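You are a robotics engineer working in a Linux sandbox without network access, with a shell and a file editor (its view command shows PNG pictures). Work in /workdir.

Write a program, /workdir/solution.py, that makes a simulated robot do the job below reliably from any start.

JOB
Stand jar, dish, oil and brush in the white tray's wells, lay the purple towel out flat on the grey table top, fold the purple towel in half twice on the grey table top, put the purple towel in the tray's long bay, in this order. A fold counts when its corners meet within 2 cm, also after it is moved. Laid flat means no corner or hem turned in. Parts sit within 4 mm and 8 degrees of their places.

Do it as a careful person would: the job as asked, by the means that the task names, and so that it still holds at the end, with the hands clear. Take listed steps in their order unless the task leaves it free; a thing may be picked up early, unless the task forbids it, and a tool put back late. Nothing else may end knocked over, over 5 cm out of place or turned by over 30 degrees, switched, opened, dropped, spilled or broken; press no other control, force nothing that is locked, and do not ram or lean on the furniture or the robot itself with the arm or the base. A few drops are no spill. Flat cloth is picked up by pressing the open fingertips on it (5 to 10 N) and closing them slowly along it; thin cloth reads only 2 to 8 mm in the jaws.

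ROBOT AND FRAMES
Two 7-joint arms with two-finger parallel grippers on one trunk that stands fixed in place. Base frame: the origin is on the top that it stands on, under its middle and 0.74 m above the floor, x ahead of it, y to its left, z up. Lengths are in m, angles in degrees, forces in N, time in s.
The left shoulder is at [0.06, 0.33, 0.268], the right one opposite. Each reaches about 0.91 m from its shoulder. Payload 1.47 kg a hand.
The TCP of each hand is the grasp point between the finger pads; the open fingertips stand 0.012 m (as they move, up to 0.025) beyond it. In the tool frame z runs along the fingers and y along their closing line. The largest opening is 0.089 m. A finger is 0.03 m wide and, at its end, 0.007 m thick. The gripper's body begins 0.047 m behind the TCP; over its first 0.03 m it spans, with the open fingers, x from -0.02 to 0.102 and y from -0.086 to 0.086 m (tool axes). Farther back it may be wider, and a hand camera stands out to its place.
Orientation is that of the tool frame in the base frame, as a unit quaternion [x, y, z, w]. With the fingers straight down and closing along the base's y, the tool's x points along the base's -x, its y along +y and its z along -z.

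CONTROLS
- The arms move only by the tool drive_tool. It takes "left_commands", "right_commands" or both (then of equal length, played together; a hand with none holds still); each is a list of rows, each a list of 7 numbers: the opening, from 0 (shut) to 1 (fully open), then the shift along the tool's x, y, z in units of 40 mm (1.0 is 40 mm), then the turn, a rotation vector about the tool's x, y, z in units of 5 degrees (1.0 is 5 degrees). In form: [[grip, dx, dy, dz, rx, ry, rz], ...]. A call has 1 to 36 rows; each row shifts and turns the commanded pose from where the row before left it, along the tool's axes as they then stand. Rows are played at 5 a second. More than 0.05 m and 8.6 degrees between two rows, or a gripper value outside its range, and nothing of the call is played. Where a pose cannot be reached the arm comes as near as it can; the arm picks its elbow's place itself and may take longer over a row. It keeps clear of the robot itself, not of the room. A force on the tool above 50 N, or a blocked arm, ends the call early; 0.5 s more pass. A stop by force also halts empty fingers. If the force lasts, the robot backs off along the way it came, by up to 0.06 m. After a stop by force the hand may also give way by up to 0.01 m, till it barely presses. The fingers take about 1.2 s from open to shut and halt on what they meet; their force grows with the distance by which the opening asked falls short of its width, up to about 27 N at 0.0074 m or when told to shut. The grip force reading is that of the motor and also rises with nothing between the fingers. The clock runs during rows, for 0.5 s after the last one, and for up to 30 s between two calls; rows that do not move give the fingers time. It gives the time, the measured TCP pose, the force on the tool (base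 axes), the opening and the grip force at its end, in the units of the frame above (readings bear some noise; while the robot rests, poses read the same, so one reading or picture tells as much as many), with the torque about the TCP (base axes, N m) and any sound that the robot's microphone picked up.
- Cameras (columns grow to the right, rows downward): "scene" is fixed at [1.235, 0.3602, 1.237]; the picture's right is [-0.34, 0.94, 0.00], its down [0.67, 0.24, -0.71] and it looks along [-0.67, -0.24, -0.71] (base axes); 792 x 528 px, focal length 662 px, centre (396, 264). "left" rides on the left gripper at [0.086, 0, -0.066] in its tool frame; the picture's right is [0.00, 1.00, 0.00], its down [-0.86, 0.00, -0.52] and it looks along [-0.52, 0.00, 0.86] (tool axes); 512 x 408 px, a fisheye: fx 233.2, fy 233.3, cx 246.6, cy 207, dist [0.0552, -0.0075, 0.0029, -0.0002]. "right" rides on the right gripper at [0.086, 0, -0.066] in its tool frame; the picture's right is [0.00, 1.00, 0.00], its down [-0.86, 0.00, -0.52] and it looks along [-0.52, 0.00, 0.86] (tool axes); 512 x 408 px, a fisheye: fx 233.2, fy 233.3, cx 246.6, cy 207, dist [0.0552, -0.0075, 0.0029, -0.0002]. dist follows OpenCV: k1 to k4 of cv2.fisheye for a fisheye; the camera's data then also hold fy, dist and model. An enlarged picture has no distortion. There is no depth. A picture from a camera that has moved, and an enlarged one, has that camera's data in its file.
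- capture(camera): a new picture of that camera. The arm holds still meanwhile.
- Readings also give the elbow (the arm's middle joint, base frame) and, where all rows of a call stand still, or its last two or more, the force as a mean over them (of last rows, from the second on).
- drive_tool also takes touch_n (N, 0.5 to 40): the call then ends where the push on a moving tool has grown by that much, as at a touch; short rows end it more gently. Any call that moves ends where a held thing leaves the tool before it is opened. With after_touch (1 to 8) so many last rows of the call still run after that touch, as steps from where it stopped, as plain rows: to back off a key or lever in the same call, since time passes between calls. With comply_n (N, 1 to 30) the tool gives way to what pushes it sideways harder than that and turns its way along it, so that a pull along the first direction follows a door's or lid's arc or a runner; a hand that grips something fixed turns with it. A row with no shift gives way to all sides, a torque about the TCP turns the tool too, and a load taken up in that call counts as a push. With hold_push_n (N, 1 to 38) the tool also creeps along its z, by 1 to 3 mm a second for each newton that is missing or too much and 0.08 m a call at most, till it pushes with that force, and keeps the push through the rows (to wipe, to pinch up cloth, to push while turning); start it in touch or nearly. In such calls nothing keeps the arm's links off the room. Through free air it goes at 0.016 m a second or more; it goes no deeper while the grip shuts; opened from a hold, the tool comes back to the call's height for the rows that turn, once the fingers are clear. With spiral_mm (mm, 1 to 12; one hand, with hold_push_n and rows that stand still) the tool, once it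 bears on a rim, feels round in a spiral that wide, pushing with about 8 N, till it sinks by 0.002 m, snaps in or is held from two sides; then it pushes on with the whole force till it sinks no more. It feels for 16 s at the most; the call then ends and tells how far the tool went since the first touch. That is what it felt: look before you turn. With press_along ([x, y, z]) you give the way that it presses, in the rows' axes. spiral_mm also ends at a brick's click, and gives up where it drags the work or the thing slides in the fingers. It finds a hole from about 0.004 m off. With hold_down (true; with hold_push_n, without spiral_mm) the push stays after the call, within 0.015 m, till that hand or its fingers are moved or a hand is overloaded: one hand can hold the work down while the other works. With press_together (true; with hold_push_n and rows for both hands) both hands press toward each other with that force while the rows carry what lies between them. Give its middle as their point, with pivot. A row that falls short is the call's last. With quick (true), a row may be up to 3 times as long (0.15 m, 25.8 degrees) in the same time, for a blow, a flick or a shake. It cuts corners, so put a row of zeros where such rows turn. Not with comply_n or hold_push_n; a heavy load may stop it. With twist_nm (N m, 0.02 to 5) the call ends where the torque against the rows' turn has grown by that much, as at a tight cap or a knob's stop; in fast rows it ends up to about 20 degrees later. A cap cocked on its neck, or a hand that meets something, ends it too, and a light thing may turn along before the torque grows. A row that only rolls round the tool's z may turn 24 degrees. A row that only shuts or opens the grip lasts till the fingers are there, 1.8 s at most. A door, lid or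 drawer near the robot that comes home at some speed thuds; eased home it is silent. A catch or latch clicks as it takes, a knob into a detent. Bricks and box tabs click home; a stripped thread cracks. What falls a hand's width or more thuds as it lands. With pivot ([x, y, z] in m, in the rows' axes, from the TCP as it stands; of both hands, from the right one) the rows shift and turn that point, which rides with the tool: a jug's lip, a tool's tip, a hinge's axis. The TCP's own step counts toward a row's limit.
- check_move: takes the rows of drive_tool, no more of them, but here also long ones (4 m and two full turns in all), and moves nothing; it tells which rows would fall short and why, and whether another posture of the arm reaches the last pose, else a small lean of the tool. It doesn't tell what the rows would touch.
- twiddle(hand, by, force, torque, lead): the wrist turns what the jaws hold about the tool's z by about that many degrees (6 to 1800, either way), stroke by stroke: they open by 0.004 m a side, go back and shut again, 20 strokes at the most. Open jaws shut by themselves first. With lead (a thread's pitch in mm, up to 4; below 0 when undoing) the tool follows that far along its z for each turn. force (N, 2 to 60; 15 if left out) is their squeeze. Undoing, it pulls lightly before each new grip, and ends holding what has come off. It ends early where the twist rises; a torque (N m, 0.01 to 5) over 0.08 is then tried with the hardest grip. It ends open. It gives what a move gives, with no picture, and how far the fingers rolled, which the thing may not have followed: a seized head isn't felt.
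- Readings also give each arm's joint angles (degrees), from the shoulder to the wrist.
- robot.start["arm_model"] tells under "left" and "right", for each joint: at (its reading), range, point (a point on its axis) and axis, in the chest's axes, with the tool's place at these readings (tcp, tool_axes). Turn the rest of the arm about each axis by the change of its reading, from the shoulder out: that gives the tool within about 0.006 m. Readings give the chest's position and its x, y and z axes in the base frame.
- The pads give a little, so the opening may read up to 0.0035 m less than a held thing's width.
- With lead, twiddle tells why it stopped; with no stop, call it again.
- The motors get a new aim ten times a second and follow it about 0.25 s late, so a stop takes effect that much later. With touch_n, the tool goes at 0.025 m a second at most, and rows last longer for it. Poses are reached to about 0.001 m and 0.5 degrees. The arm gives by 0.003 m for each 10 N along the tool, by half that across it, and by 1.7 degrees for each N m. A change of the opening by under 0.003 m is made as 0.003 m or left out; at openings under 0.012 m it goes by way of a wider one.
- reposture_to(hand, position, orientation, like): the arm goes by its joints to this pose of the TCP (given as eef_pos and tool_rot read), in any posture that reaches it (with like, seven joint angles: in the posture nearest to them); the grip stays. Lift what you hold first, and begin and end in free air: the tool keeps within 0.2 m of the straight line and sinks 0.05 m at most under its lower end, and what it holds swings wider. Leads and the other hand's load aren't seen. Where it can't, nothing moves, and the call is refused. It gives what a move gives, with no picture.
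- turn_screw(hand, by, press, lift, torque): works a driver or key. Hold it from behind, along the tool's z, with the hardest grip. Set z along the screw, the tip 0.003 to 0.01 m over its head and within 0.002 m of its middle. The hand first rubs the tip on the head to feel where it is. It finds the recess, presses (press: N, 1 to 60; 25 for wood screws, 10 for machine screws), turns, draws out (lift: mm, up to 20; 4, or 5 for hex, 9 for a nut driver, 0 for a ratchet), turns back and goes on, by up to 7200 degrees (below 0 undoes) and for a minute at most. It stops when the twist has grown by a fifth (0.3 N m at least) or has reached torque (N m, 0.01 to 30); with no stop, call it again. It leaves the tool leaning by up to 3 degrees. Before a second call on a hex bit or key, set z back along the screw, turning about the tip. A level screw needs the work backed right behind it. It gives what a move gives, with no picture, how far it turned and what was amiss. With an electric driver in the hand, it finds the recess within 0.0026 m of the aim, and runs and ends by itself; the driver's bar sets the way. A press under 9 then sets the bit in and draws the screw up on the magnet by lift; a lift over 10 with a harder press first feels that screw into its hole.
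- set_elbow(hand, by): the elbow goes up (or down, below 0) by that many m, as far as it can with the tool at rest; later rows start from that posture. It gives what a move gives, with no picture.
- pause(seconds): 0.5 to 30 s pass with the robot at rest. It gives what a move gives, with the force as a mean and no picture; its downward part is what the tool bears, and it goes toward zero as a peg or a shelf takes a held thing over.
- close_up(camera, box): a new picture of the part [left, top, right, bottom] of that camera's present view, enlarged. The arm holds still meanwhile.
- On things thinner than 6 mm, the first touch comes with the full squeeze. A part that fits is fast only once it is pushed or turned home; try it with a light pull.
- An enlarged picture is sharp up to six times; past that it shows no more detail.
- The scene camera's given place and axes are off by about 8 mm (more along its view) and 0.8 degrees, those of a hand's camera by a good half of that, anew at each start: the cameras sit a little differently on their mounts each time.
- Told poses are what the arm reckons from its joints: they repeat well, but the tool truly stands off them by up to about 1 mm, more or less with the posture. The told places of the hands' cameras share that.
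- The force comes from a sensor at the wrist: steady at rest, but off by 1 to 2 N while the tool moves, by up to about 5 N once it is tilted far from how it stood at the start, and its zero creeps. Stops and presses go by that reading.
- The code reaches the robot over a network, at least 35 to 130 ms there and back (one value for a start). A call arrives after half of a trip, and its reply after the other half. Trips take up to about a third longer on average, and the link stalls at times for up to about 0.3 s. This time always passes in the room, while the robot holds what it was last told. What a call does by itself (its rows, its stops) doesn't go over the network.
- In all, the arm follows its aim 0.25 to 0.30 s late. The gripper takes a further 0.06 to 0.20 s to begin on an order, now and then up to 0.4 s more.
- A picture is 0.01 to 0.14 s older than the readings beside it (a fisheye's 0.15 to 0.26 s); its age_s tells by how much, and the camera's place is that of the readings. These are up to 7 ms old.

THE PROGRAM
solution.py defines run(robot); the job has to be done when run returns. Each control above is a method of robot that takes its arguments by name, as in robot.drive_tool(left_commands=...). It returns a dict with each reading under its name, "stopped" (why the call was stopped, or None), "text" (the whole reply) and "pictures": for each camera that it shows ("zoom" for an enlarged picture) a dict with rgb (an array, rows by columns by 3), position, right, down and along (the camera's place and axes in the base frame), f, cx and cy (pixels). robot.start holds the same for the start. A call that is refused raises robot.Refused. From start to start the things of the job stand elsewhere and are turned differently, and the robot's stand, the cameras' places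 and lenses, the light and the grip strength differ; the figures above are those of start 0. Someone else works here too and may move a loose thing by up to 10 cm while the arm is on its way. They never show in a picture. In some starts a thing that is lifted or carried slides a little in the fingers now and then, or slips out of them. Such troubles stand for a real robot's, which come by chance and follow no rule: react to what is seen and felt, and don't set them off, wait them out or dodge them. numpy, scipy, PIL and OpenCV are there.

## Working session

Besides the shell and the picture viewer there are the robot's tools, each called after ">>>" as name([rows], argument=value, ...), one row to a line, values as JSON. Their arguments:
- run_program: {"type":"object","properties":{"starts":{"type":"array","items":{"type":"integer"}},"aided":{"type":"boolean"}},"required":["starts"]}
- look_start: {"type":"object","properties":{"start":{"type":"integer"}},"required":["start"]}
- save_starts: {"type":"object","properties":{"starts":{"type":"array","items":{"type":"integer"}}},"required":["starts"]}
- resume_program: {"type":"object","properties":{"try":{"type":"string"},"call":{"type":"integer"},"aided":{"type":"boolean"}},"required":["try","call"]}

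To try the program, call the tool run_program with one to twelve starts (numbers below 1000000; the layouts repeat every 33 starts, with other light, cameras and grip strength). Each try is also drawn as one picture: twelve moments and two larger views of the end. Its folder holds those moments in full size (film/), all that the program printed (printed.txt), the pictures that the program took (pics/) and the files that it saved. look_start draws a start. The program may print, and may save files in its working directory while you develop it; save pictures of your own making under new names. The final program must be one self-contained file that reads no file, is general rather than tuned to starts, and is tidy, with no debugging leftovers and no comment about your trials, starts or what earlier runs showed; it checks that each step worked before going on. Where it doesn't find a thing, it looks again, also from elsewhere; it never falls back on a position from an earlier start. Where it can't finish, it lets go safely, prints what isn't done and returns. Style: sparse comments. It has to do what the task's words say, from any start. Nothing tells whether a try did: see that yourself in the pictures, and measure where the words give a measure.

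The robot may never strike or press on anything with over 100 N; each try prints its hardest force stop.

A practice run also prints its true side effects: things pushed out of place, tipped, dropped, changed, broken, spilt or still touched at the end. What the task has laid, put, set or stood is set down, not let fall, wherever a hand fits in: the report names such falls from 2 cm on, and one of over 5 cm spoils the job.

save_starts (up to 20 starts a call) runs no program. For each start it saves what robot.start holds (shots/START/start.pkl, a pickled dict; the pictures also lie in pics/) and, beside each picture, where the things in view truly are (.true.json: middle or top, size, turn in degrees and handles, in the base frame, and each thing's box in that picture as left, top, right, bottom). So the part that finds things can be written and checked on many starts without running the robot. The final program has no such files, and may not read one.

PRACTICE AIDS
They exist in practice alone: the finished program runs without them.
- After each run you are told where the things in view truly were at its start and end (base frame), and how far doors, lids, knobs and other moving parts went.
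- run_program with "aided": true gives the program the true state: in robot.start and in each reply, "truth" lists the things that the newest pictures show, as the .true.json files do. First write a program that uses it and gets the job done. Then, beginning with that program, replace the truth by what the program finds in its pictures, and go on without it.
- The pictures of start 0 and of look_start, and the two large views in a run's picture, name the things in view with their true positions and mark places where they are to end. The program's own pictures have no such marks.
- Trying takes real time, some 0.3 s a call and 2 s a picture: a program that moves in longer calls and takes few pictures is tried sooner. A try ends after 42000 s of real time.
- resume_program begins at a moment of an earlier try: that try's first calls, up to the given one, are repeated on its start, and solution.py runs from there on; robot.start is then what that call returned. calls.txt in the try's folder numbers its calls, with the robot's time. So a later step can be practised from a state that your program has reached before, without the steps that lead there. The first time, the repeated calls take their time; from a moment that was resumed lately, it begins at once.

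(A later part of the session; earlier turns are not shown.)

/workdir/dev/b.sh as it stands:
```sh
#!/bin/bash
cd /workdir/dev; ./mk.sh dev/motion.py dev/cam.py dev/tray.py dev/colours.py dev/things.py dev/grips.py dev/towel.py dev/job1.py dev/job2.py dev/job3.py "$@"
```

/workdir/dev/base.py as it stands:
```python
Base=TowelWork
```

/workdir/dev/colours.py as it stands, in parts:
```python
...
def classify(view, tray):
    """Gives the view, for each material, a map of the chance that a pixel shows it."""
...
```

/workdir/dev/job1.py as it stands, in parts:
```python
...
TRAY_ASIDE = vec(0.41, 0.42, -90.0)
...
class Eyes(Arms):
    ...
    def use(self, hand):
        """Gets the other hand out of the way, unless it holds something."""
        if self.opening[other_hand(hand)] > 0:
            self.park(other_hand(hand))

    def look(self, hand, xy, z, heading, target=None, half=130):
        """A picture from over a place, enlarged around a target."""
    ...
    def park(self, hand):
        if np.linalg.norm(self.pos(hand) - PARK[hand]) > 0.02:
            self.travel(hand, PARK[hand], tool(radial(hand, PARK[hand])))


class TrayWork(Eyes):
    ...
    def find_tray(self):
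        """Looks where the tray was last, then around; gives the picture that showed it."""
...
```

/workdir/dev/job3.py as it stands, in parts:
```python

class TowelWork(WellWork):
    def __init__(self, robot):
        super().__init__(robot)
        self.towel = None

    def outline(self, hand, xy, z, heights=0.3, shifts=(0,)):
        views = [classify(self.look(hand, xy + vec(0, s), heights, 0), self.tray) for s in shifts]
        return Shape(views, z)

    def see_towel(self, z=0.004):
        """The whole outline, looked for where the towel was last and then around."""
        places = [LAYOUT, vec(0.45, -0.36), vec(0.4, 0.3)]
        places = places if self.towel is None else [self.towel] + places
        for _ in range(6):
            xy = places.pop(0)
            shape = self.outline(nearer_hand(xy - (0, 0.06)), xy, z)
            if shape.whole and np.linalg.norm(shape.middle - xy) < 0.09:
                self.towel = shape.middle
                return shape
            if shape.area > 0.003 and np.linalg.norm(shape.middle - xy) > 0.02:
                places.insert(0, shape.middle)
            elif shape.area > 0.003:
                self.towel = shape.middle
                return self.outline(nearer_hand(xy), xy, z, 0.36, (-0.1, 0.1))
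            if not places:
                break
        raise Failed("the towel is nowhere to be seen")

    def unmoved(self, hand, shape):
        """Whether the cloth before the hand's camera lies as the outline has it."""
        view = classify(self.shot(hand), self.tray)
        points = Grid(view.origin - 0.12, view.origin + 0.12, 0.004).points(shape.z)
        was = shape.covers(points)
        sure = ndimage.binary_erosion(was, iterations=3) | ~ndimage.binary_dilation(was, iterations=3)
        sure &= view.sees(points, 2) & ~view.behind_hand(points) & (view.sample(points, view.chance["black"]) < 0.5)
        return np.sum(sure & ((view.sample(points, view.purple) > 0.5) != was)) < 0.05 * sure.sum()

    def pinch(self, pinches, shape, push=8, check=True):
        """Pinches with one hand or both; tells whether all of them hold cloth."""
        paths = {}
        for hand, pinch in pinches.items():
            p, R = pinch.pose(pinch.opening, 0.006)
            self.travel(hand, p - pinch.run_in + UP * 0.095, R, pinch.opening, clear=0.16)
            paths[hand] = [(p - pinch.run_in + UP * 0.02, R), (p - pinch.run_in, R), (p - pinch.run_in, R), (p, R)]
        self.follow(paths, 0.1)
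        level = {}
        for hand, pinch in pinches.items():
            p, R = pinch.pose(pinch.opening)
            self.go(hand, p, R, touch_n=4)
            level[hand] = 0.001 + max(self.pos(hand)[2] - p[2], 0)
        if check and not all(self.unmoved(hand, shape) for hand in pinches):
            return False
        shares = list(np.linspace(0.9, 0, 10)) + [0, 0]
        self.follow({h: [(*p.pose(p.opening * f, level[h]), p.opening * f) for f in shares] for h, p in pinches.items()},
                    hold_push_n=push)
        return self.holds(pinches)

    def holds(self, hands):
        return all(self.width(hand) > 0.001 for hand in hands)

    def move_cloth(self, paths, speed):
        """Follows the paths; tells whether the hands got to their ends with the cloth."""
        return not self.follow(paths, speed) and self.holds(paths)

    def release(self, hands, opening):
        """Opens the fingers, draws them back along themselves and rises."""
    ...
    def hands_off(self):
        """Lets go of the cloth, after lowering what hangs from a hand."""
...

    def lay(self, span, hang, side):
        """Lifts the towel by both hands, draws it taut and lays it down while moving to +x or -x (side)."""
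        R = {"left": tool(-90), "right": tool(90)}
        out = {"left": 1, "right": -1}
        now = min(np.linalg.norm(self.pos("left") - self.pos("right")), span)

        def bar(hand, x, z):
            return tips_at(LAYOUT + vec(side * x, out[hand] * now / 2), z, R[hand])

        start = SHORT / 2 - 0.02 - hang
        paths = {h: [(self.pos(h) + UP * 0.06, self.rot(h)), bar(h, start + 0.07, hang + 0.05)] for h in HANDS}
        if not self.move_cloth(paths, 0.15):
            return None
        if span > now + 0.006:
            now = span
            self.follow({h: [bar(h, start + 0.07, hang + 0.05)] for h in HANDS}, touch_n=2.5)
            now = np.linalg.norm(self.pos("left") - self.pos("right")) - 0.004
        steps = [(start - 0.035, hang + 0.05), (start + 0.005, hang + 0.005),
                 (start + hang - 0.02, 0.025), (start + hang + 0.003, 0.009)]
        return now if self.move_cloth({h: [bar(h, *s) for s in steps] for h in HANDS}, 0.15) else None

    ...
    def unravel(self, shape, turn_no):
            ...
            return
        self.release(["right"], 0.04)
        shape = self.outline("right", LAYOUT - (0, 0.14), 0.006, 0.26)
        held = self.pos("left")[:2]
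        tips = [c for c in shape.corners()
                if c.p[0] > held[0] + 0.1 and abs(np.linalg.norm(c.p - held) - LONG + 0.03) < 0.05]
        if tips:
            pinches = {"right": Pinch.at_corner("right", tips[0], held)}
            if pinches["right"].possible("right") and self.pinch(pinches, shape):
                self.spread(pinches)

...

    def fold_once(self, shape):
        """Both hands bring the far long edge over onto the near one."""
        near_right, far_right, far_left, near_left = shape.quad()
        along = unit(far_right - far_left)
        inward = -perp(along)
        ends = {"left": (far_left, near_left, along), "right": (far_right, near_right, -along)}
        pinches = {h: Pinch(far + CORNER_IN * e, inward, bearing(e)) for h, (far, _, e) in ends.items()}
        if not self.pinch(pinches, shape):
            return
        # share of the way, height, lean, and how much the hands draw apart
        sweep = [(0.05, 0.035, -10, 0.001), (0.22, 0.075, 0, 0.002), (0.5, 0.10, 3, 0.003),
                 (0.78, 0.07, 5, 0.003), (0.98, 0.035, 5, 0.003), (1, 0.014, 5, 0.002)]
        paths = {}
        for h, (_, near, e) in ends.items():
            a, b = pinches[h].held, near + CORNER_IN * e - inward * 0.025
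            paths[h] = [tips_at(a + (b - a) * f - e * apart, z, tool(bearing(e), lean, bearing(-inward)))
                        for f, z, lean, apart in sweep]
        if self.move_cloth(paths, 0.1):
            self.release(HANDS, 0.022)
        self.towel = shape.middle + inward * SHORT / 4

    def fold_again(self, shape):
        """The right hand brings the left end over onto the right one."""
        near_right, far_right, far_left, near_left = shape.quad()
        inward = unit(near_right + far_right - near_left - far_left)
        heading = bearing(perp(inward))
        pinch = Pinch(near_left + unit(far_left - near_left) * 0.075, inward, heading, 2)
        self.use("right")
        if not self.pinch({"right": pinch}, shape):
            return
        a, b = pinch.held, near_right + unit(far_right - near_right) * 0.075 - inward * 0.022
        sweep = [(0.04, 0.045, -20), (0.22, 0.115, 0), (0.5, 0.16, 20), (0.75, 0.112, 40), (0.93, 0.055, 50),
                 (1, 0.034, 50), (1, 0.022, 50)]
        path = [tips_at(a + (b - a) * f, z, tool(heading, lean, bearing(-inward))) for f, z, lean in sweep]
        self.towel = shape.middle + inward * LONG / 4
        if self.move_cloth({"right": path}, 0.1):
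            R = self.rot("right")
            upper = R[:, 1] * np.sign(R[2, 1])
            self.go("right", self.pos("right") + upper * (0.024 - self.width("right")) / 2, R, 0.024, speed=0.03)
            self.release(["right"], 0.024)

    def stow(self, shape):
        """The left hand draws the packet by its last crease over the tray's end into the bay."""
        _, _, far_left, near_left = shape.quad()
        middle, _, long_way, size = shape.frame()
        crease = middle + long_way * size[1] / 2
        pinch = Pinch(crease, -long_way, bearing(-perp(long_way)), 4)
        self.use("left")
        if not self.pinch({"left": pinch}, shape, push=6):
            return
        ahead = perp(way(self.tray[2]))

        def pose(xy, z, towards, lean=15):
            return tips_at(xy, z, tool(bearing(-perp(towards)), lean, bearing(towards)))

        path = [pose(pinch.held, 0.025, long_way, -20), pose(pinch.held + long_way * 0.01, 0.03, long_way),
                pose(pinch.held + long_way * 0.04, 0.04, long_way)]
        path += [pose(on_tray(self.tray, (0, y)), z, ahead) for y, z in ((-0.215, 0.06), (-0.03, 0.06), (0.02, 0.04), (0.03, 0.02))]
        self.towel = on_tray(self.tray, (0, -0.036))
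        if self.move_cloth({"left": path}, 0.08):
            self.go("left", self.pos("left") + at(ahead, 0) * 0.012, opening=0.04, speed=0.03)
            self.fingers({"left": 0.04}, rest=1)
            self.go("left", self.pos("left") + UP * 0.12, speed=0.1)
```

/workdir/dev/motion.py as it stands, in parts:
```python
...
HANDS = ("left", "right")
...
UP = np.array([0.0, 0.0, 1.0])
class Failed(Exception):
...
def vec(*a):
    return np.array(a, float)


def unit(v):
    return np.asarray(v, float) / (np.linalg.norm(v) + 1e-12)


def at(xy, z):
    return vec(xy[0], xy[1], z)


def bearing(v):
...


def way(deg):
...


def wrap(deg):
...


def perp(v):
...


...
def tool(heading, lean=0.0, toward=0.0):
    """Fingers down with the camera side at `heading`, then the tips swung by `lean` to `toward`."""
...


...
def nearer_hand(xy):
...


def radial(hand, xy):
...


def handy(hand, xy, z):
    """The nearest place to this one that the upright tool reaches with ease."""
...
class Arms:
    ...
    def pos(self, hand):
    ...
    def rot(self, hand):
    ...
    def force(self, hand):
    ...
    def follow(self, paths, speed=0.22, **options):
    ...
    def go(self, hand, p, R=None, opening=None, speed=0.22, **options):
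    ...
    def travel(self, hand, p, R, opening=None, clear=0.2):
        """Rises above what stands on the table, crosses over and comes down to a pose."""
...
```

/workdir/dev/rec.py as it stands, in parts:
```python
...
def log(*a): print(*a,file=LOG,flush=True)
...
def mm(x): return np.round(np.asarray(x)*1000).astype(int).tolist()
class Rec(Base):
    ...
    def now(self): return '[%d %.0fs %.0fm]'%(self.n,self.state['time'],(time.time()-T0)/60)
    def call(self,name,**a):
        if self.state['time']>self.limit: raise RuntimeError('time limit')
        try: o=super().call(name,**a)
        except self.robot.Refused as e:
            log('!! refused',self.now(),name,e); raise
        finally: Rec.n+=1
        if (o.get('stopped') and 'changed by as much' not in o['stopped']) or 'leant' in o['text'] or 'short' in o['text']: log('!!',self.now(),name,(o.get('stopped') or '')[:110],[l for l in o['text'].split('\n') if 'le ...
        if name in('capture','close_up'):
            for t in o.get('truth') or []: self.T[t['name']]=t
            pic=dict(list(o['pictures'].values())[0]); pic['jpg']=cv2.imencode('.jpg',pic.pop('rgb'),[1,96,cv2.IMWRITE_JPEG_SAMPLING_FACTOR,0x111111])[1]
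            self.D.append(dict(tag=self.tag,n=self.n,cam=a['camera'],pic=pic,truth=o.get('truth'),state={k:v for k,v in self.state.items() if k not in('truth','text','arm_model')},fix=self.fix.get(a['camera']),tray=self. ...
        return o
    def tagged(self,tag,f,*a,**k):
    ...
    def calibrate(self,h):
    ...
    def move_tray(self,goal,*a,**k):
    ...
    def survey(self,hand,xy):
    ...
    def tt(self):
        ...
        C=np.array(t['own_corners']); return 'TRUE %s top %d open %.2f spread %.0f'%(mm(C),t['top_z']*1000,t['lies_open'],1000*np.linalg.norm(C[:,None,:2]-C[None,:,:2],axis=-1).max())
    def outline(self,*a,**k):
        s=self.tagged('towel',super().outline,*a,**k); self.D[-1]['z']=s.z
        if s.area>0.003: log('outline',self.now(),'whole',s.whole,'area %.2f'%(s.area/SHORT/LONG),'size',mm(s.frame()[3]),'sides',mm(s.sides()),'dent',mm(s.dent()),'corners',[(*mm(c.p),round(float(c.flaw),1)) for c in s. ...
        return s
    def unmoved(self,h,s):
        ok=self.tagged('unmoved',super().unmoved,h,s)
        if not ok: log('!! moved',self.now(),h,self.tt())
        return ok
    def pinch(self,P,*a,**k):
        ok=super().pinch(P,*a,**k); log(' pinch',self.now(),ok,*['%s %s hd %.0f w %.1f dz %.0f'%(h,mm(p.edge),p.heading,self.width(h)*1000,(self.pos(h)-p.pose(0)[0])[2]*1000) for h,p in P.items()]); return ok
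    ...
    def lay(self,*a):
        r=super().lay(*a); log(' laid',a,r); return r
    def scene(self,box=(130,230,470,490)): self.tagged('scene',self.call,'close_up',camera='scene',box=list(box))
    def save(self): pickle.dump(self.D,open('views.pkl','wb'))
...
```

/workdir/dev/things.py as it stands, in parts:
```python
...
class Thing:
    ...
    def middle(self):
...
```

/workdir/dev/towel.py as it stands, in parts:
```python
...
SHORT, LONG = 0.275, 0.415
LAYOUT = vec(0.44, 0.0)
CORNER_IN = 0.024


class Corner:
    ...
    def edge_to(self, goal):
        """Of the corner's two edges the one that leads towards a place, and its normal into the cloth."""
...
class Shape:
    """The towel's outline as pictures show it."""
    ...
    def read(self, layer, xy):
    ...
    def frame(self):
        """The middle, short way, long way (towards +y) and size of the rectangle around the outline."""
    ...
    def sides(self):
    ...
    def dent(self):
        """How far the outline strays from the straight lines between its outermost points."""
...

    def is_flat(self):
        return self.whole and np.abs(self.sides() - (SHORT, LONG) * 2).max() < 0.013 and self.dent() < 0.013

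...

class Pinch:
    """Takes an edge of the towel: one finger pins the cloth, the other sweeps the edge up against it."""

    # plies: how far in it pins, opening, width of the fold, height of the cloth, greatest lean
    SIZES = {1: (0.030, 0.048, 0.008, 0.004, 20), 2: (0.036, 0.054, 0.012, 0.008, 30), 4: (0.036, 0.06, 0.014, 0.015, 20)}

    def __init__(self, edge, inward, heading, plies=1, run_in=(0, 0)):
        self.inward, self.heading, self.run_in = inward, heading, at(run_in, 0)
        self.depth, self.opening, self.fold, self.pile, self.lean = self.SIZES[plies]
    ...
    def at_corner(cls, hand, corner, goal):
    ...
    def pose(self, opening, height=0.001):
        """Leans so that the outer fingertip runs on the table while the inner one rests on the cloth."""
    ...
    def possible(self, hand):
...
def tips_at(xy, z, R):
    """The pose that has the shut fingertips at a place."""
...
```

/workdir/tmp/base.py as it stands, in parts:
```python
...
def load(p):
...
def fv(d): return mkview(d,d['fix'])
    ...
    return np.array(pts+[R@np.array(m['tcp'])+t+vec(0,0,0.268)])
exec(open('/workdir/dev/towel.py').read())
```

View /workdir/tmp/a.jpg

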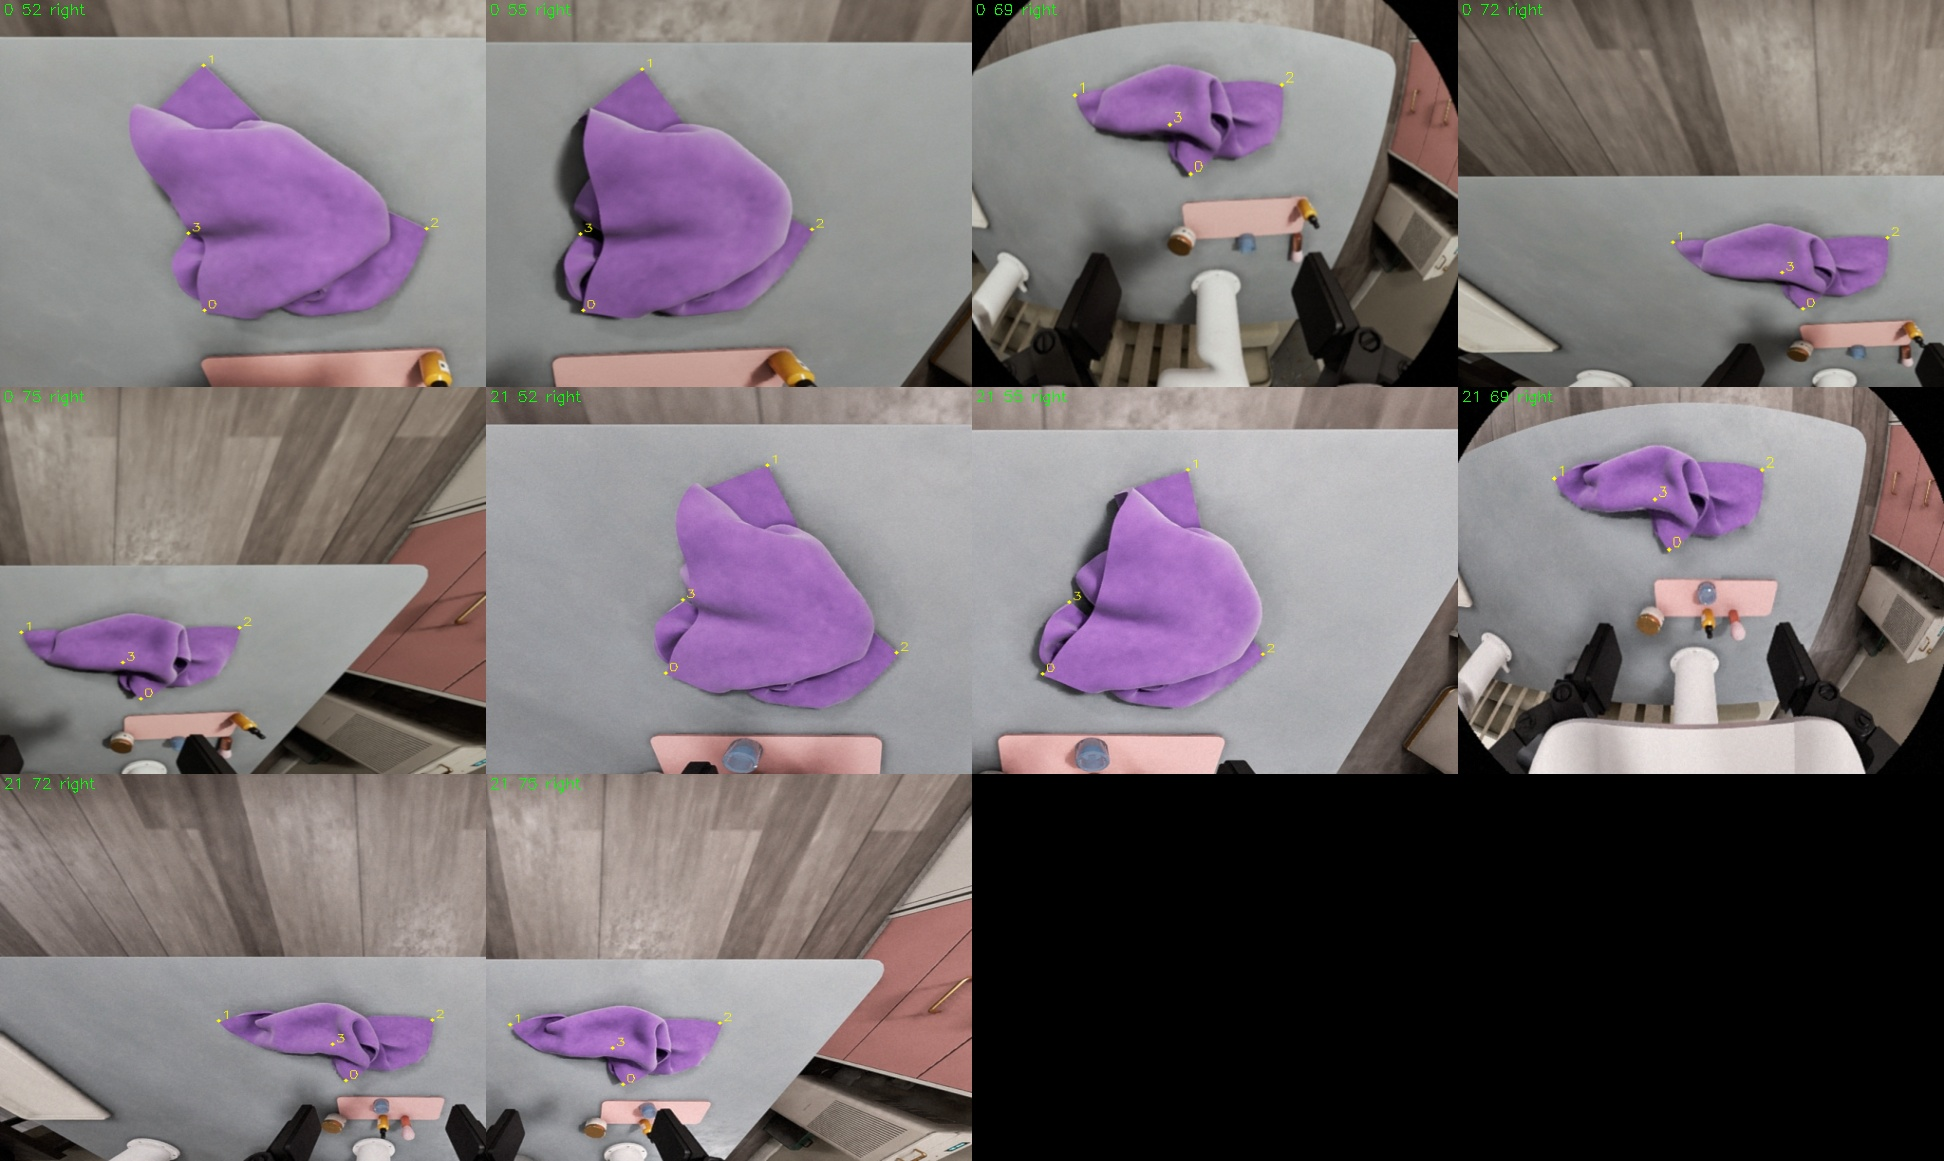

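```bash
cd /workdir; python3 - <<'E'
import re
p='dev/towel.py'; s=open(p).read()
s=s.replace("LAYOUT = vec(0.44, 0.0)\nCORNER_IN = 0.024\n","LAYOUT = vec(0.44, 0.02)\nCORNER_IN = 0.024\nCLEAN = 2.5\n")
a=s.index("    def is_flat(self):"); b=s.index("class Pinch:")
s=s[:a]+'''    def is_flat(self, slack):
        return (self.whole and np.abs(self.sides() + 0.004 - (SHORT, LONG) * 2).max() < slack and self.dent() < slack
                and sum(c.flaw < CLEAN + 0.5 for c in self.corners()) >= 4)

    def pairs(self, drawn=None):
        """Corners that may share a long edge, the left one first and the likeliest pair first."""
        corners = self.corners()
        for corner in corners:
            if drawn is not None and np.linalg.norm(corner.p - drawn) < 0.035:
                corner.flaw = min(corner.flaw, CLEAN - 0.1)
                break
        corners = [c for c in corners if c.flaw < CLEAN]
        found = []
        for a in corners:
            for b in corners:
                span = np.linalg.norm(b.p - a.p)
                if a.p[1] > b.p[1] and (0.33 if self.cover > 0.6 else 0.1) < span < LONG + 0.02:
                    (ea, na), (eb, nb) = a.edge_to(b.p), b.edge_to(a.p)
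                    aim = (ea - eb) @ (b.p - a.p) / span / 2
                    found.append((a.flaw + b.flaw + 10 * abs(LONG - span) + 15 * (1 - aim) - 2 * (na @ nb), a, b))
        return [pair[1:] for pair in sorted(found, key=lambda f: f[0])]


'''+s[b:]
open(p,'w').write(s)

p='dev/job3.py'; s=open(p).read()
a=s.index("class TowelWork"); b=s.index("    def holds(self")
s=s[:a]+'''class TowelWork(WellWork):
    def __init__(self, robot):
        super().__init__(robot)
        self.towel = None
        self.drawn = None

    def outline(self, hand, xy, z, close=False):
        """The towel seen from two sides, so that what stands up from the table shows."""
        height, target = (0.25, at(xy, 0.02)) if close else (0.3, None)
        shifts = sorted((vec(0, -0.07), vec(0, 0.07)), key=lambda s: np.linalg.norm(xy + s - self.pos(hand)[:2]))
        return Shape([classify(self.look(hand, xy + s, height, 0, target, 110), self.tray) for s in shifts], z)

    def see_towel(self, z=0.004):
        """The whole outline, looked for where the towel was last and then around."""
        places = [vec(0.47, -0.36), LAYOUT, vec(0.4, 0.32), vec(0.22, -0.05)]
        places = places if self.towel is None else [self.towel] + places
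        for _ in range(7):
            xy = places.pop(0)
            hand = nearer_hand(xy - (0, 0.06))
            shape = self.outline(hand, xy, z)
            off = np.linalg.norm(shape.middle - xy)
            if shape.whole and off < 0.12:
                self.towel = shape.middle
                close = self.outline(hand, shape.middle, z, True) if shape.radius < 0.15 else shape
                return close if close.whole else shape
            if shape.cover > 0.03 and off > 0.02:
                places.insert(0, shape.middle)
            if not places:
                break
        raise Failed("the towel is nowhere to be seen")

    def pinch(self, pinches, push=8):
        """Pinches with one hand or both; tells whether all of them hold cloth."""
        paths = {}
        for hand, pinch in pinches.items():
            p, R = pinch.pose(pinch.opening, 0.006)
            self.travel(hand, p - pinch.run_in + UP * 0.095, R, pinch.opening, clear=0.16)
            paths[hand] = [(p - pinch.run_in + UP * 0.02, R), (p - pinch.run_in, R), (p - pinch.run_in, R), (p, R)]
        self.follow(paths, 0.1)
        level = {}
        for hand, pinch in pinches.items():
            p, R = pinch.pose(pinch.opening)
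            self.go(hand, p, R, touch_n=4)
            level[hand] = 0.001 + max(self.pos(hand)[2] - p[2], 0)
        shares = list(np.linspace(0.9, 0, 10)) + [0, 0]
        self.follow({h: [(*p.pose(p.opening * f, level[h]), p.opening * f) for f in shares] for h, p in pinches.items()},
                    hold_push_n=push)
        return self.holds(pinches)

'''+s[b:]
a=s.index("    def lay(self"); b=s.index("    def fold_once(")
s=s[:a]+'''    def lay(self, pinches):
        """Lifts the towel by both hands, draws it taut and lays it down; gives the span between the hands."""
        out = {"left": 1, "right": -1}
        edge = self.pos("left")[:2] - self.pos("right")[:2]
        side = 1 if sum(p.inward for p in pinches.values()) @ perp(edge) > 0 else -1
        span, hang = np.clip(np.linalg.norm(edge), 0.28, 0.35), SHORT - 0.03

        def bar(steps):
            """Places of both hands; x counts from where the held edge is to end."""
            return {h: [tips_at(LAYOUT + vec(side * (SHORT / 2 - 0.017 + x), out[h] * span / 2), z, tool(-90 * out[h]))
                        for x, z in steps] for h in HANDS}

        raised = [(-0.19, hang + 0.05)]
        if not self.move_cloth({h: [(self.pos(h) + UP * 0.06, self.rot(h))] + p for h, p in bar(raised).items()}, 0.15):
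            return 0
        span = np.hypot(SHORT, LONG) - 0.055
        self.follow(bar(raised), touch_n=3.5)
        span = np.linalg.norm(self.pos("left") - self.pos("right")) - 0.006
        if span > LONG - 0.01:
            side, hang = -1, 0.21
        self.towel = LAYOUT
        steps = [(-hang - 0.06, hang + 0.05), (-hang - 0.02, hang + 0.005), (-0.045, 0.025), (-0.025, 0.011), (0, 0.009)]
        return span if self.holds(HANDS) and self.move_cloth(bar(steps), 0.15) else 0

    def spread(self, pinches):
        """Lays the towel out by two corners. If they prove opposite, the right hand changes to a third one."""
        if self.lay(pinches) < LONG - 0.01:
            return
        self.release(["right"], 0.04)
        held = self.pos("left")[:2]
        for tip in self.outline("right", LAYOUT - (0, 0.16), 0.006).corners():
            if tip.p[0] > held[0] + 0.1 and abs(np.linalg.norm(tip.p - held) - LONG + 0.03) < 0.05:
                pinches = {"right": Pinch.at_corner("right", tip, held)}
                if pinches["right"].possible("right") and self.pinch(pinches):
                    self.lay(pinches)
                return

    def draw_out(self, corner, other):
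        """The right hand draws a corner away from another, to where the left hand can take it."""
        pinch = Pinch.at_corner("right", corner, other.p)
        self.use("right")
        if not self.pinch({"right": pinch}):
            return
        goal = vec(0.52, np.clip(other.p[1] + 0.36, -0.12, 0.12))
        swing = wrap(bearing(other.p - goal) - bearing(corner.edge_to(other.p)[0]))
        sweep = [(0.03, 0.04), (0.3, LIFT), (0.6, LIFT * 0.8), (0.88, 0.025), (0.95, 0.012), (1, 0.009)]
        self.move_cloth({"right": [tips_at(pinch.held + f * (goal - pinch.held), z, tool(pinch.heading + min(1.5 * f, 1) * swing))
                                   for f, z in sweep]}, 0.1)
        self.towel, self.drawn = (goal + other.p) / 2 - (0.04, 0), goal + 0.024 * unit(goal - other.p)

    def first_hold(self, shape, turn_no):
        """A pinch for the right hand: at a corner that lies on the table, else anywhere on the outline."""
        options = []
        for corner in shape.corners()[:4]:
            pinches = [Pinch.at_corner("right", corner, corner.p + edge) for edge in corner.edges]
            pinches.sort(key=lambda p: self.room.read(self.room.floor, p.edge - p.inward * 0.02))
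            options += [p for p in pinches if p.possible("right")][:corner.flaw < CLEAN + 1]
        if options and turn_no % 4 < 3:
            return options[turn_no % len(options)]
        n = len(shape.line)
        for i in np.argsort(np.linalg.norm(shape.line - vec(0.45, -0.3), axis=1))[::10]:
            along = unit(shape.line[(i + 8) % n] - shape.line[i - 8])
            inward = perp(along) * (1 if shape.read(shape.mask, shape.line[i] + 0.012 * perp(along)) else -1)
            pinch = Pinch(shape.line[i], inward, bearing(along * np.sign(along @ way(radial("right", shape.line[i])))), 2)
            if pinch.possible("right"):
                return pinch
        raise Failed("the towel is out of reach")

    def unravel(self, shape, turn_no):
        """Hung by one corner and trailed over the table, the towel offers the opposite one to the other hand."""
        self.use("right")
        first = self.first_hold(shape, turn_no)
        if not self.pinch({"right": first}):
            return
        here, x = self.pos("right"), LAYOUT[0] + 0.02
        hang = [(here + UP * 0.05, self.rot("right")), (handy("right", here, 0.25), tool(20)),
                (vec(x, 0.06, 0.53), tool(60, 30, 40)), (vec(x, 0.0, 0.46), tool(60, 20, 40)),
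                (vec(x, -0.19, 0.25), tool(70)), (vec(x, -0.42, 0.045), tool(70, 20, 90))]
        self.towel = vec(x, -0.2)
        if not self.move_cloth({"right": hang}, 0.18):
            return
        shape = self.outline("left", vec(x, 0.04), 0.004)
        tips = [c for c in shape.corners() if c.p[1] > shape.line[:, 1].max() - 0.04]
        tip = tips[0] if tips else Corner(shape.line[np.argmax(shape.line[:, 1])], (way(-45), way(-135)), 9)
        pinches = {"left": Pinch.at_corner("left", tip, self.pos("right"))}
        if pinches["left"].possible("left") and self.pinch(pinches):
            self.spread(pinches)

    def flatten(self, shape, turn_no, afresh=False):
        """One step towards a flat towel."""
        drawn, self.drawn = self.drawn, None
        pairs = [] if afresh else shape.pairs(drawn)
        for a, b in pairs:
            pinches = {"left": Pinch.at_corner("left", a, b.p), "right": Pinch.at_corner("right", b, a.p)}
            if a.p[1] - b.p[1] > 0.27 and all(p.possible(h) for h, p in pinches.items()):
                if self.pinch(pinches):
                    self.spread(pinches)
                return
        for a, b in pairs:
            if drawn is None and Pinch.at_corner("right", a, b.p).possible("right"):
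                return self.draw_out(a, b)
        self.unravel(shape, turn_no)

'''+s[b:]
s=s.replace("self.pinch(pinches, shape)","self.pinch(pinches)").replace('self.pinch({"right": pinch}, shape)','self.pinch({"right": pinch})').replace('self.pinch({"left": pinch}, shape, push=6)','self.pinch({"left": pinch}, push=6)')
open(p,'w').write(s)

p='dev/rec.py'; s=open(p).read()
a=s.index("    def outline(self"); b=s.index("    def pinch(self")
s=s[:a]+'''    def outline(self,*a,**k):
        s=self.tagged('towel',super().outline,*a,**k); self.D[-1]['z']=s.z
        if s.cover>0.03:
            T=self.T.get('purple towel'); C=np.array(T['own_corners']) if T else np.full((4,3),9.)
            def lab(c):
                e=np.linalg.norm(C[:,:2]-c.p,axis=1); k=e.argmin(); return '%s%.1f'%('[%d e%d]'%(k,e[k]*1000) if e[k]<0.015 else 'x',c.flaw)
            log('outline',self.now(),'' if s.whole else 'PART','cover %.2f'%s.cover,'size',mm(s.frame()[3]),'sides',mm(s.sides()),'dent',mm(s.dent()),*[lab(c) for c in s.corners()[:5]],'|',self.tt())
        return s
'''+s[b:]
s=s.replace("r=super().lay(*a); log(' laid',a,r); return r","r=super().lay(*a); log(' laid %.3f'%r); return r")
s=s.replace("        if name in('capture','close_up'):","        if name=='drive_tool' and a.get('touch_n')==3.5: log(' taut',bool(o['stopped']),'%.3f'%np.linalg.norm(self.pos('left')-self.pos('right')),np.round(self.force('left'),1),np.round(self.force('right'),1))\n        if name in('capture','close_up'):")
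open(p,'w').write(s)
E
cat > dev/e24.py <<'E'
LIFT=0.14
def run(robot):
    A=Rec(robot); A.limit=900
    try:
        A.find_tray(); A.calibrate('left'); A.calibrate('right')
        home=A.move_tray(TRAY_ASIDE); A.room.survey(A.tray)
        for k in range(6):
            s=A.see_towel()
            if s.is_flat(0.012): break
            A.flatten(s,k); A.hands_off()
        log('FLAT',A.now(),s.is_flat(0.012))
        if s.is_flat(0.012):
            A.fold_once(s); A.hands_off(); s=A.see_towel(0.008); log('ONCE',A.now()); A.scene()
            A.fold_again(s); A.hands_off(); s=A.see_towel(0.014); log('TWICE',A.now()); A.scene()
            A.move_tray(vec(max(s.middle[0],0.38),0.28,0))
            s=A.see_towel(0.014); A.stow(s); A.hands_off(); s=A.see_towel(0.018); log('STOWED',A.now())
            A.move_tray(home); A.see_towel(0.018); A.park('left')
    except Exception:
        log(traceback.format_exc()); print('EXC',traceback.format_exc()[-100:])
    finally: A.save()
E
dev/b.sh dev/base.py dev/rec.py dev/e24.py
cat > tmp/t_pairs.py <<'E'
exec(open('/workdir/tmp/base.py').read())
for r in (0,3,11,21):
    D=[d for d in load('/workdir/runs/043_start%d/views.pkl'%r) if d['tag']=='stereo']
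    for i in range(0,len(D)-1,2):
        s=Shape([classify(fv(d),vec(0.41,0.42,-90)) for d in D[i:i+2]],0.004)
        print(r,D[i]['n'],'%.3f'%s.radius,s.is_flat(0.012),np.round(s.sides()*1000),round(s.dent()*1000),[(np.round(a.p,2).tolist(),np.round(b.p,2).tolist(),Pinch.at_corner('right',a,b.p).possible('right'),Pinch.at_corner('left',a,b.p).possible('left')) for a,b in s.pairs()])
E
python3 tmp/t_pairs.py
```

```text
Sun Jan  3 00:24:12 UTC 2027
0 52 0.137 False [134. 196. 192. 119.] 29 [([0.61, -0.33], [0.48, -0.48], True, False)]
0 72 0.178 False [ 96. 332.  42. 311.] 75 [([0.52, -0.09], [0.53, -0.42], True, True)]
0 95 0.177 False [ 95. 329.  42. 310.] 74 [([0.52, -0.09], [0.53, -0.42], True, True)]
3 52 0.137 False [132. 195. 192. 121.] 29 [([0.58, -0.27], [0.45, -0.41], True, False)]
3 72 0.196 False [ 95. 351.  74. 319.] 79 [([0.53, -0.02], [0.48, -0.38], True, True), ([0.53, -0.02], [0.34, -0.19], True, True), ([0.34, -0.19], [0.48, -0.38], False, True)]
3 100 0.252 False [267. 401. 273. 414.] 12 [([0.57, 0.19], [0.59, -0.21], False, True), ([0.3, 0.19], [0.32, -0.23], True, False)]
11 52 0.135 False [128. 195. 191. 123.] 28 [([0.6, -0.41], [0.46, -0.55], True, False)]
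11 72 0.180 False [107. 330.  63. 310.] 76 [([0.52, -0.09], [0.56, -0.42], True, True)]
11 100 0.250 False [260. 405. 269. 411.] 14 [([0.59, 0.2], [0.58, -0.2], False, True), ([0.31, 0.21], [0.32, -0.21], True, False)]
21 52 0.125 False [124. 196. 190. 128.] 28 [([0.6, -0.41], [0.43, -0.51], True, False)]
21 72 0.184 False [ 96. 346.  25. 333.] 75 []
21 95 0.178 False [ 94. 335.  42. 313.] 71 [([0.51, -0.1], [0.52, -0.44], True, True)]
```

>>> run_program(starts=[0,21,16,27], aided=true)

```text
start 0: the program ran to its end; ended at 575 s after 313 calls; force stops 0; side effects: none; picture: runs/044_start0/film.png
truly, at the start (base frame, m): manicure tray middle [0.312, 0.238, 0.009], turned -98.0 degrees; hand cream jar middle [0.237, -0.255, 0.024], turned 22.0 degrees; dappen dish middle [0.228, -0.388, 0.02], turned -107.0 degrees; cuticle oil bottle middle [0.316, -0.495, 0.044], turned 0.0 degrees; dust brush middle [0.199, -0.51, 0.013], turned -85.0 degrees; purple towel middle [0.48, -0.365, 0.022], its own corners [[0.4, -0.291, 0.027], [0.607, -0.33, 0.004], [0.48, -0.478, 0.003], [0.477, -0.289, 0.007]], 27% lying open; grey table top top [0.225, -0.05, 0.0], turned 90.0 degrees; tray's long bay top [0.276, 0.243, 0.004], turned -98.0 degrees
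truly, at the end (base frame, m): manicure tray middle [0.379, 0.278, 0.009], turned 0.0 degrees; hand cream jar middle [0.237, -0.255, 0.024], turned 22.0 degrees; dappen dish middle [0.228, -0.388, 0.02], turned -107.0 degrees; cuticle oil bottle middle [0.316, -0.495, 0.044], turned 0.0 degrees; dust brush middle [0.199, -0.51, 0.013], turned -85.0 degrees; purple towel middle [0.382, 0.211, 0.017], its own corners [[0.259, 0.185, 0.024], [0.313, 0.096, 0.024], [0.306, 0.122, 0.009], [0.329, 0.111, 0.011]], 33% lying open; grey table top top [0.225, -0.05, 0.0], turned 90.0 degrees; tray's long bay top [0.379, 0.242, 0.004], turned 0.0 degrees; care board middle [0.279, -0.385, 0.003], turned 93.0 degrees
EXC  Failed("the tray would not go to its place")
<run_path>.Failed: the tray would not go to its place

start 21: the program ran to its end; ended at 464 s after 272 calls; force stops 0; side effects: none; picture: runs/044_start21/film.png
truly, at the start (base frame, m): manicure tray middle [0.347, 0.269, 0.009], turned -161.0 degrees; hand cream jar middle [0.224, -0.236, 0.023], turned -57.0 degrees; dappen dish middle [0.293, -0.352, 0.021], turned 108.0 degrees; cuticle oil bottle middle [0.233, -0.357, 0.044], turned -163.0 degrees; dust brush middle [0.232, -0.412, 0.044], turned -8.0 degrees; purple towel middle [0.465, -0.403, 0.022], its own corners [[0.414, -0.306, 0.027], [0.597, -0.412, 0.004], [0.428, -0.51, 0.003], [0.487, -0.33, 0.007]], 27% lying open; grey table top top [0.225, -0.05, 0.0], turned 90.0 degrees; tray's long bay top [0.335, 0.303, 0.004], turned -161.0 degrees
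truly, at the end (base frame, m): manicure tray middle [0.346, 0.266, 0.009], turned -161.0 degrees; hand cream jar middle [0.224, -0.236, 0.023], turned -57.0 degrees; dappen dish middle [0.293, -0.352, 0.021], turned 108.0 degrees; cuticle oil bottle middle [0.233, -0.357, 0.044], turned -163.0 degrees; dust brush middle [0.232, -0.412, 0.044], turned -8.0 degrees; purple towel middle [0.337, 0.311, 0.016], its own corners [[0.371, 0.423, 0.024], [0.369, 0.439, 0.007], [0.384, 0.414, 0.008], [0.363, 0.41, 0.007]], 29% lying open; grey table top top [0.225, -0.05, 0.0], turned 90.0 degrees; tray's long bay top [0.335, 0.3, 0.004], turned -161.0 degrees; care board middle [0.267, -0.374, 0.003], turned 89.0 degrees

start 16: the program ran to its end; ended at 492 s after 271 calls; force stops 0; side effects: none; picture: runs/044_start16/film.png
truly, at the start (base frame, m): manicure tray middle [0.358, 0.274, 0.009], turned -3.0 degrees; hand cream jar middle [0.298, -0.252, 0.025], turned 14.0 degrees; dappen dish middle [0.228, -0.389, 0.02], turned 1.0 degrees; cuticle oil bottle middle [0.245, -0.446, 0.044], turned -143.0 degrees; dust brush middle [0.224, -0.29, 0.044], turned 95.0 degrees; purple towel middle [0.458, -0.433, 0.022], its own corners [[0.394, -0.344, 0.027], [0.59, -0.423, 0.004], [0.436, -0.544, 0.003], [0.47, -0.358, 0.007]], 27% lying open; grey table top top [0.225, -0.05, 0.0], turned 90.0 degrees; tray's long bay top [0.355, 0.238, 0.004], turned -3.0 degrees; care board middle [0.276, -0.356, 0.003], turned 97.0 degrees
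truly, at the end (base frame, m): manicure tray middle [0.357, 0.273, 0.009], turned -3.0 degrees; hand cream jar middle [0.298, -0.252, 0.025], turned 14.0 degrees; dappen dish middle [0.228, -0.389, 0.02], turned 1.0 degrees; cuticle oil bottle middle [0.245, -0.446, 0.044], turned -143.0 degrees; dust brush middle [0.224, -0.29, 0.044], turned 95.0 degrees; purple towel middle [0.352, 0.233, 0.017], its own corners [[0.271, 0.152, 0.029], [0.27, 0.132, 0.012], [0.272, 0.153, 0.009], [0.287, 0.149, 0.007]], 28% lying open; grey table top top [0.225, -0.05, 0.0], turned 90.0 degrees; tray's long bay top [0.356, 0.237, 0.004], turned -3.0 degrees; care board middle [0.276, -0.356, 0.003], turned 97.0 degrees

start 27: the program ran to its end; ended at 444 s after 254 calls; force stops 0; side effects: none; picture: runs/044_start27/film.png
truly, at the start (base frame, m): manicure tray middle [0.314, 0.195, 0.009], turned -82.0 degrees; hand cream jar middle [0.247, -0.271, 0.025], turned 167.0 degrees; dappen dish middle [0.221, -0.358, 0.019], turned 116.0 degrees; cuticle oil bottle middle [0.307, -0.391, 0.044], turned -162.0 degrees; dust brush middle [0.304, -0.503, 0.038], turned 114.0 degrees; purple towel middle [0.44, -0.302, 0.022], its own corners [[0.355, -0.234, 0.027], [0.565, -0.258, 0.004], [0.448, -0.415, 0.003], [0.432, -0.226, 0.007]], 27% lying open; grey table top top [0.225, -0.05, 0.0], turned 90.0 degrees; tray's long bay top [0.278, 0.19, 0.004], turned -82.0 degrees; care board middle [0.277, -0.352, 0.003], turned 81.0 degrees
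truly, at the end (base frame, m): manicure tray middle [0.316, 0.195, 0.009], turned -82.0 degrees; hand cream jar middle [0.247, -0.271, 0.025], turned 167.0 degrees; dappen dish middle [0.221, -0.358, 0.019], turned 116.0 degrees; cuticle oil bottle middle [0.307, -0.391, 0.044], turned -162.0 degrees; dust brush middle [0.304, -0.503, 0.038], turned 114.0 degrees; purple towel middle [0.269, 0.186, 0.017], its own corners [[0.165, 0.234, 0.024], [0.144, 0.232, 0.007], [0.177, 0.246, 0.012], [0.174, 0.225, 0.007]], 28% lying open; grey table top top [0.225, -0.05, 0.0], turned 90.0 degrees; tray's long bay top [0.281, 0.19, 0.004], turned -82.0 degrees; care board middle [0.277, -0.352, 0.003], turned 81.0 degrees
truly, parts that move: pink order box inner wall turns from 90 (shut) to 0 (open) degrees: -0 at the start, -0 to -0 on the way, -0 at the end
```

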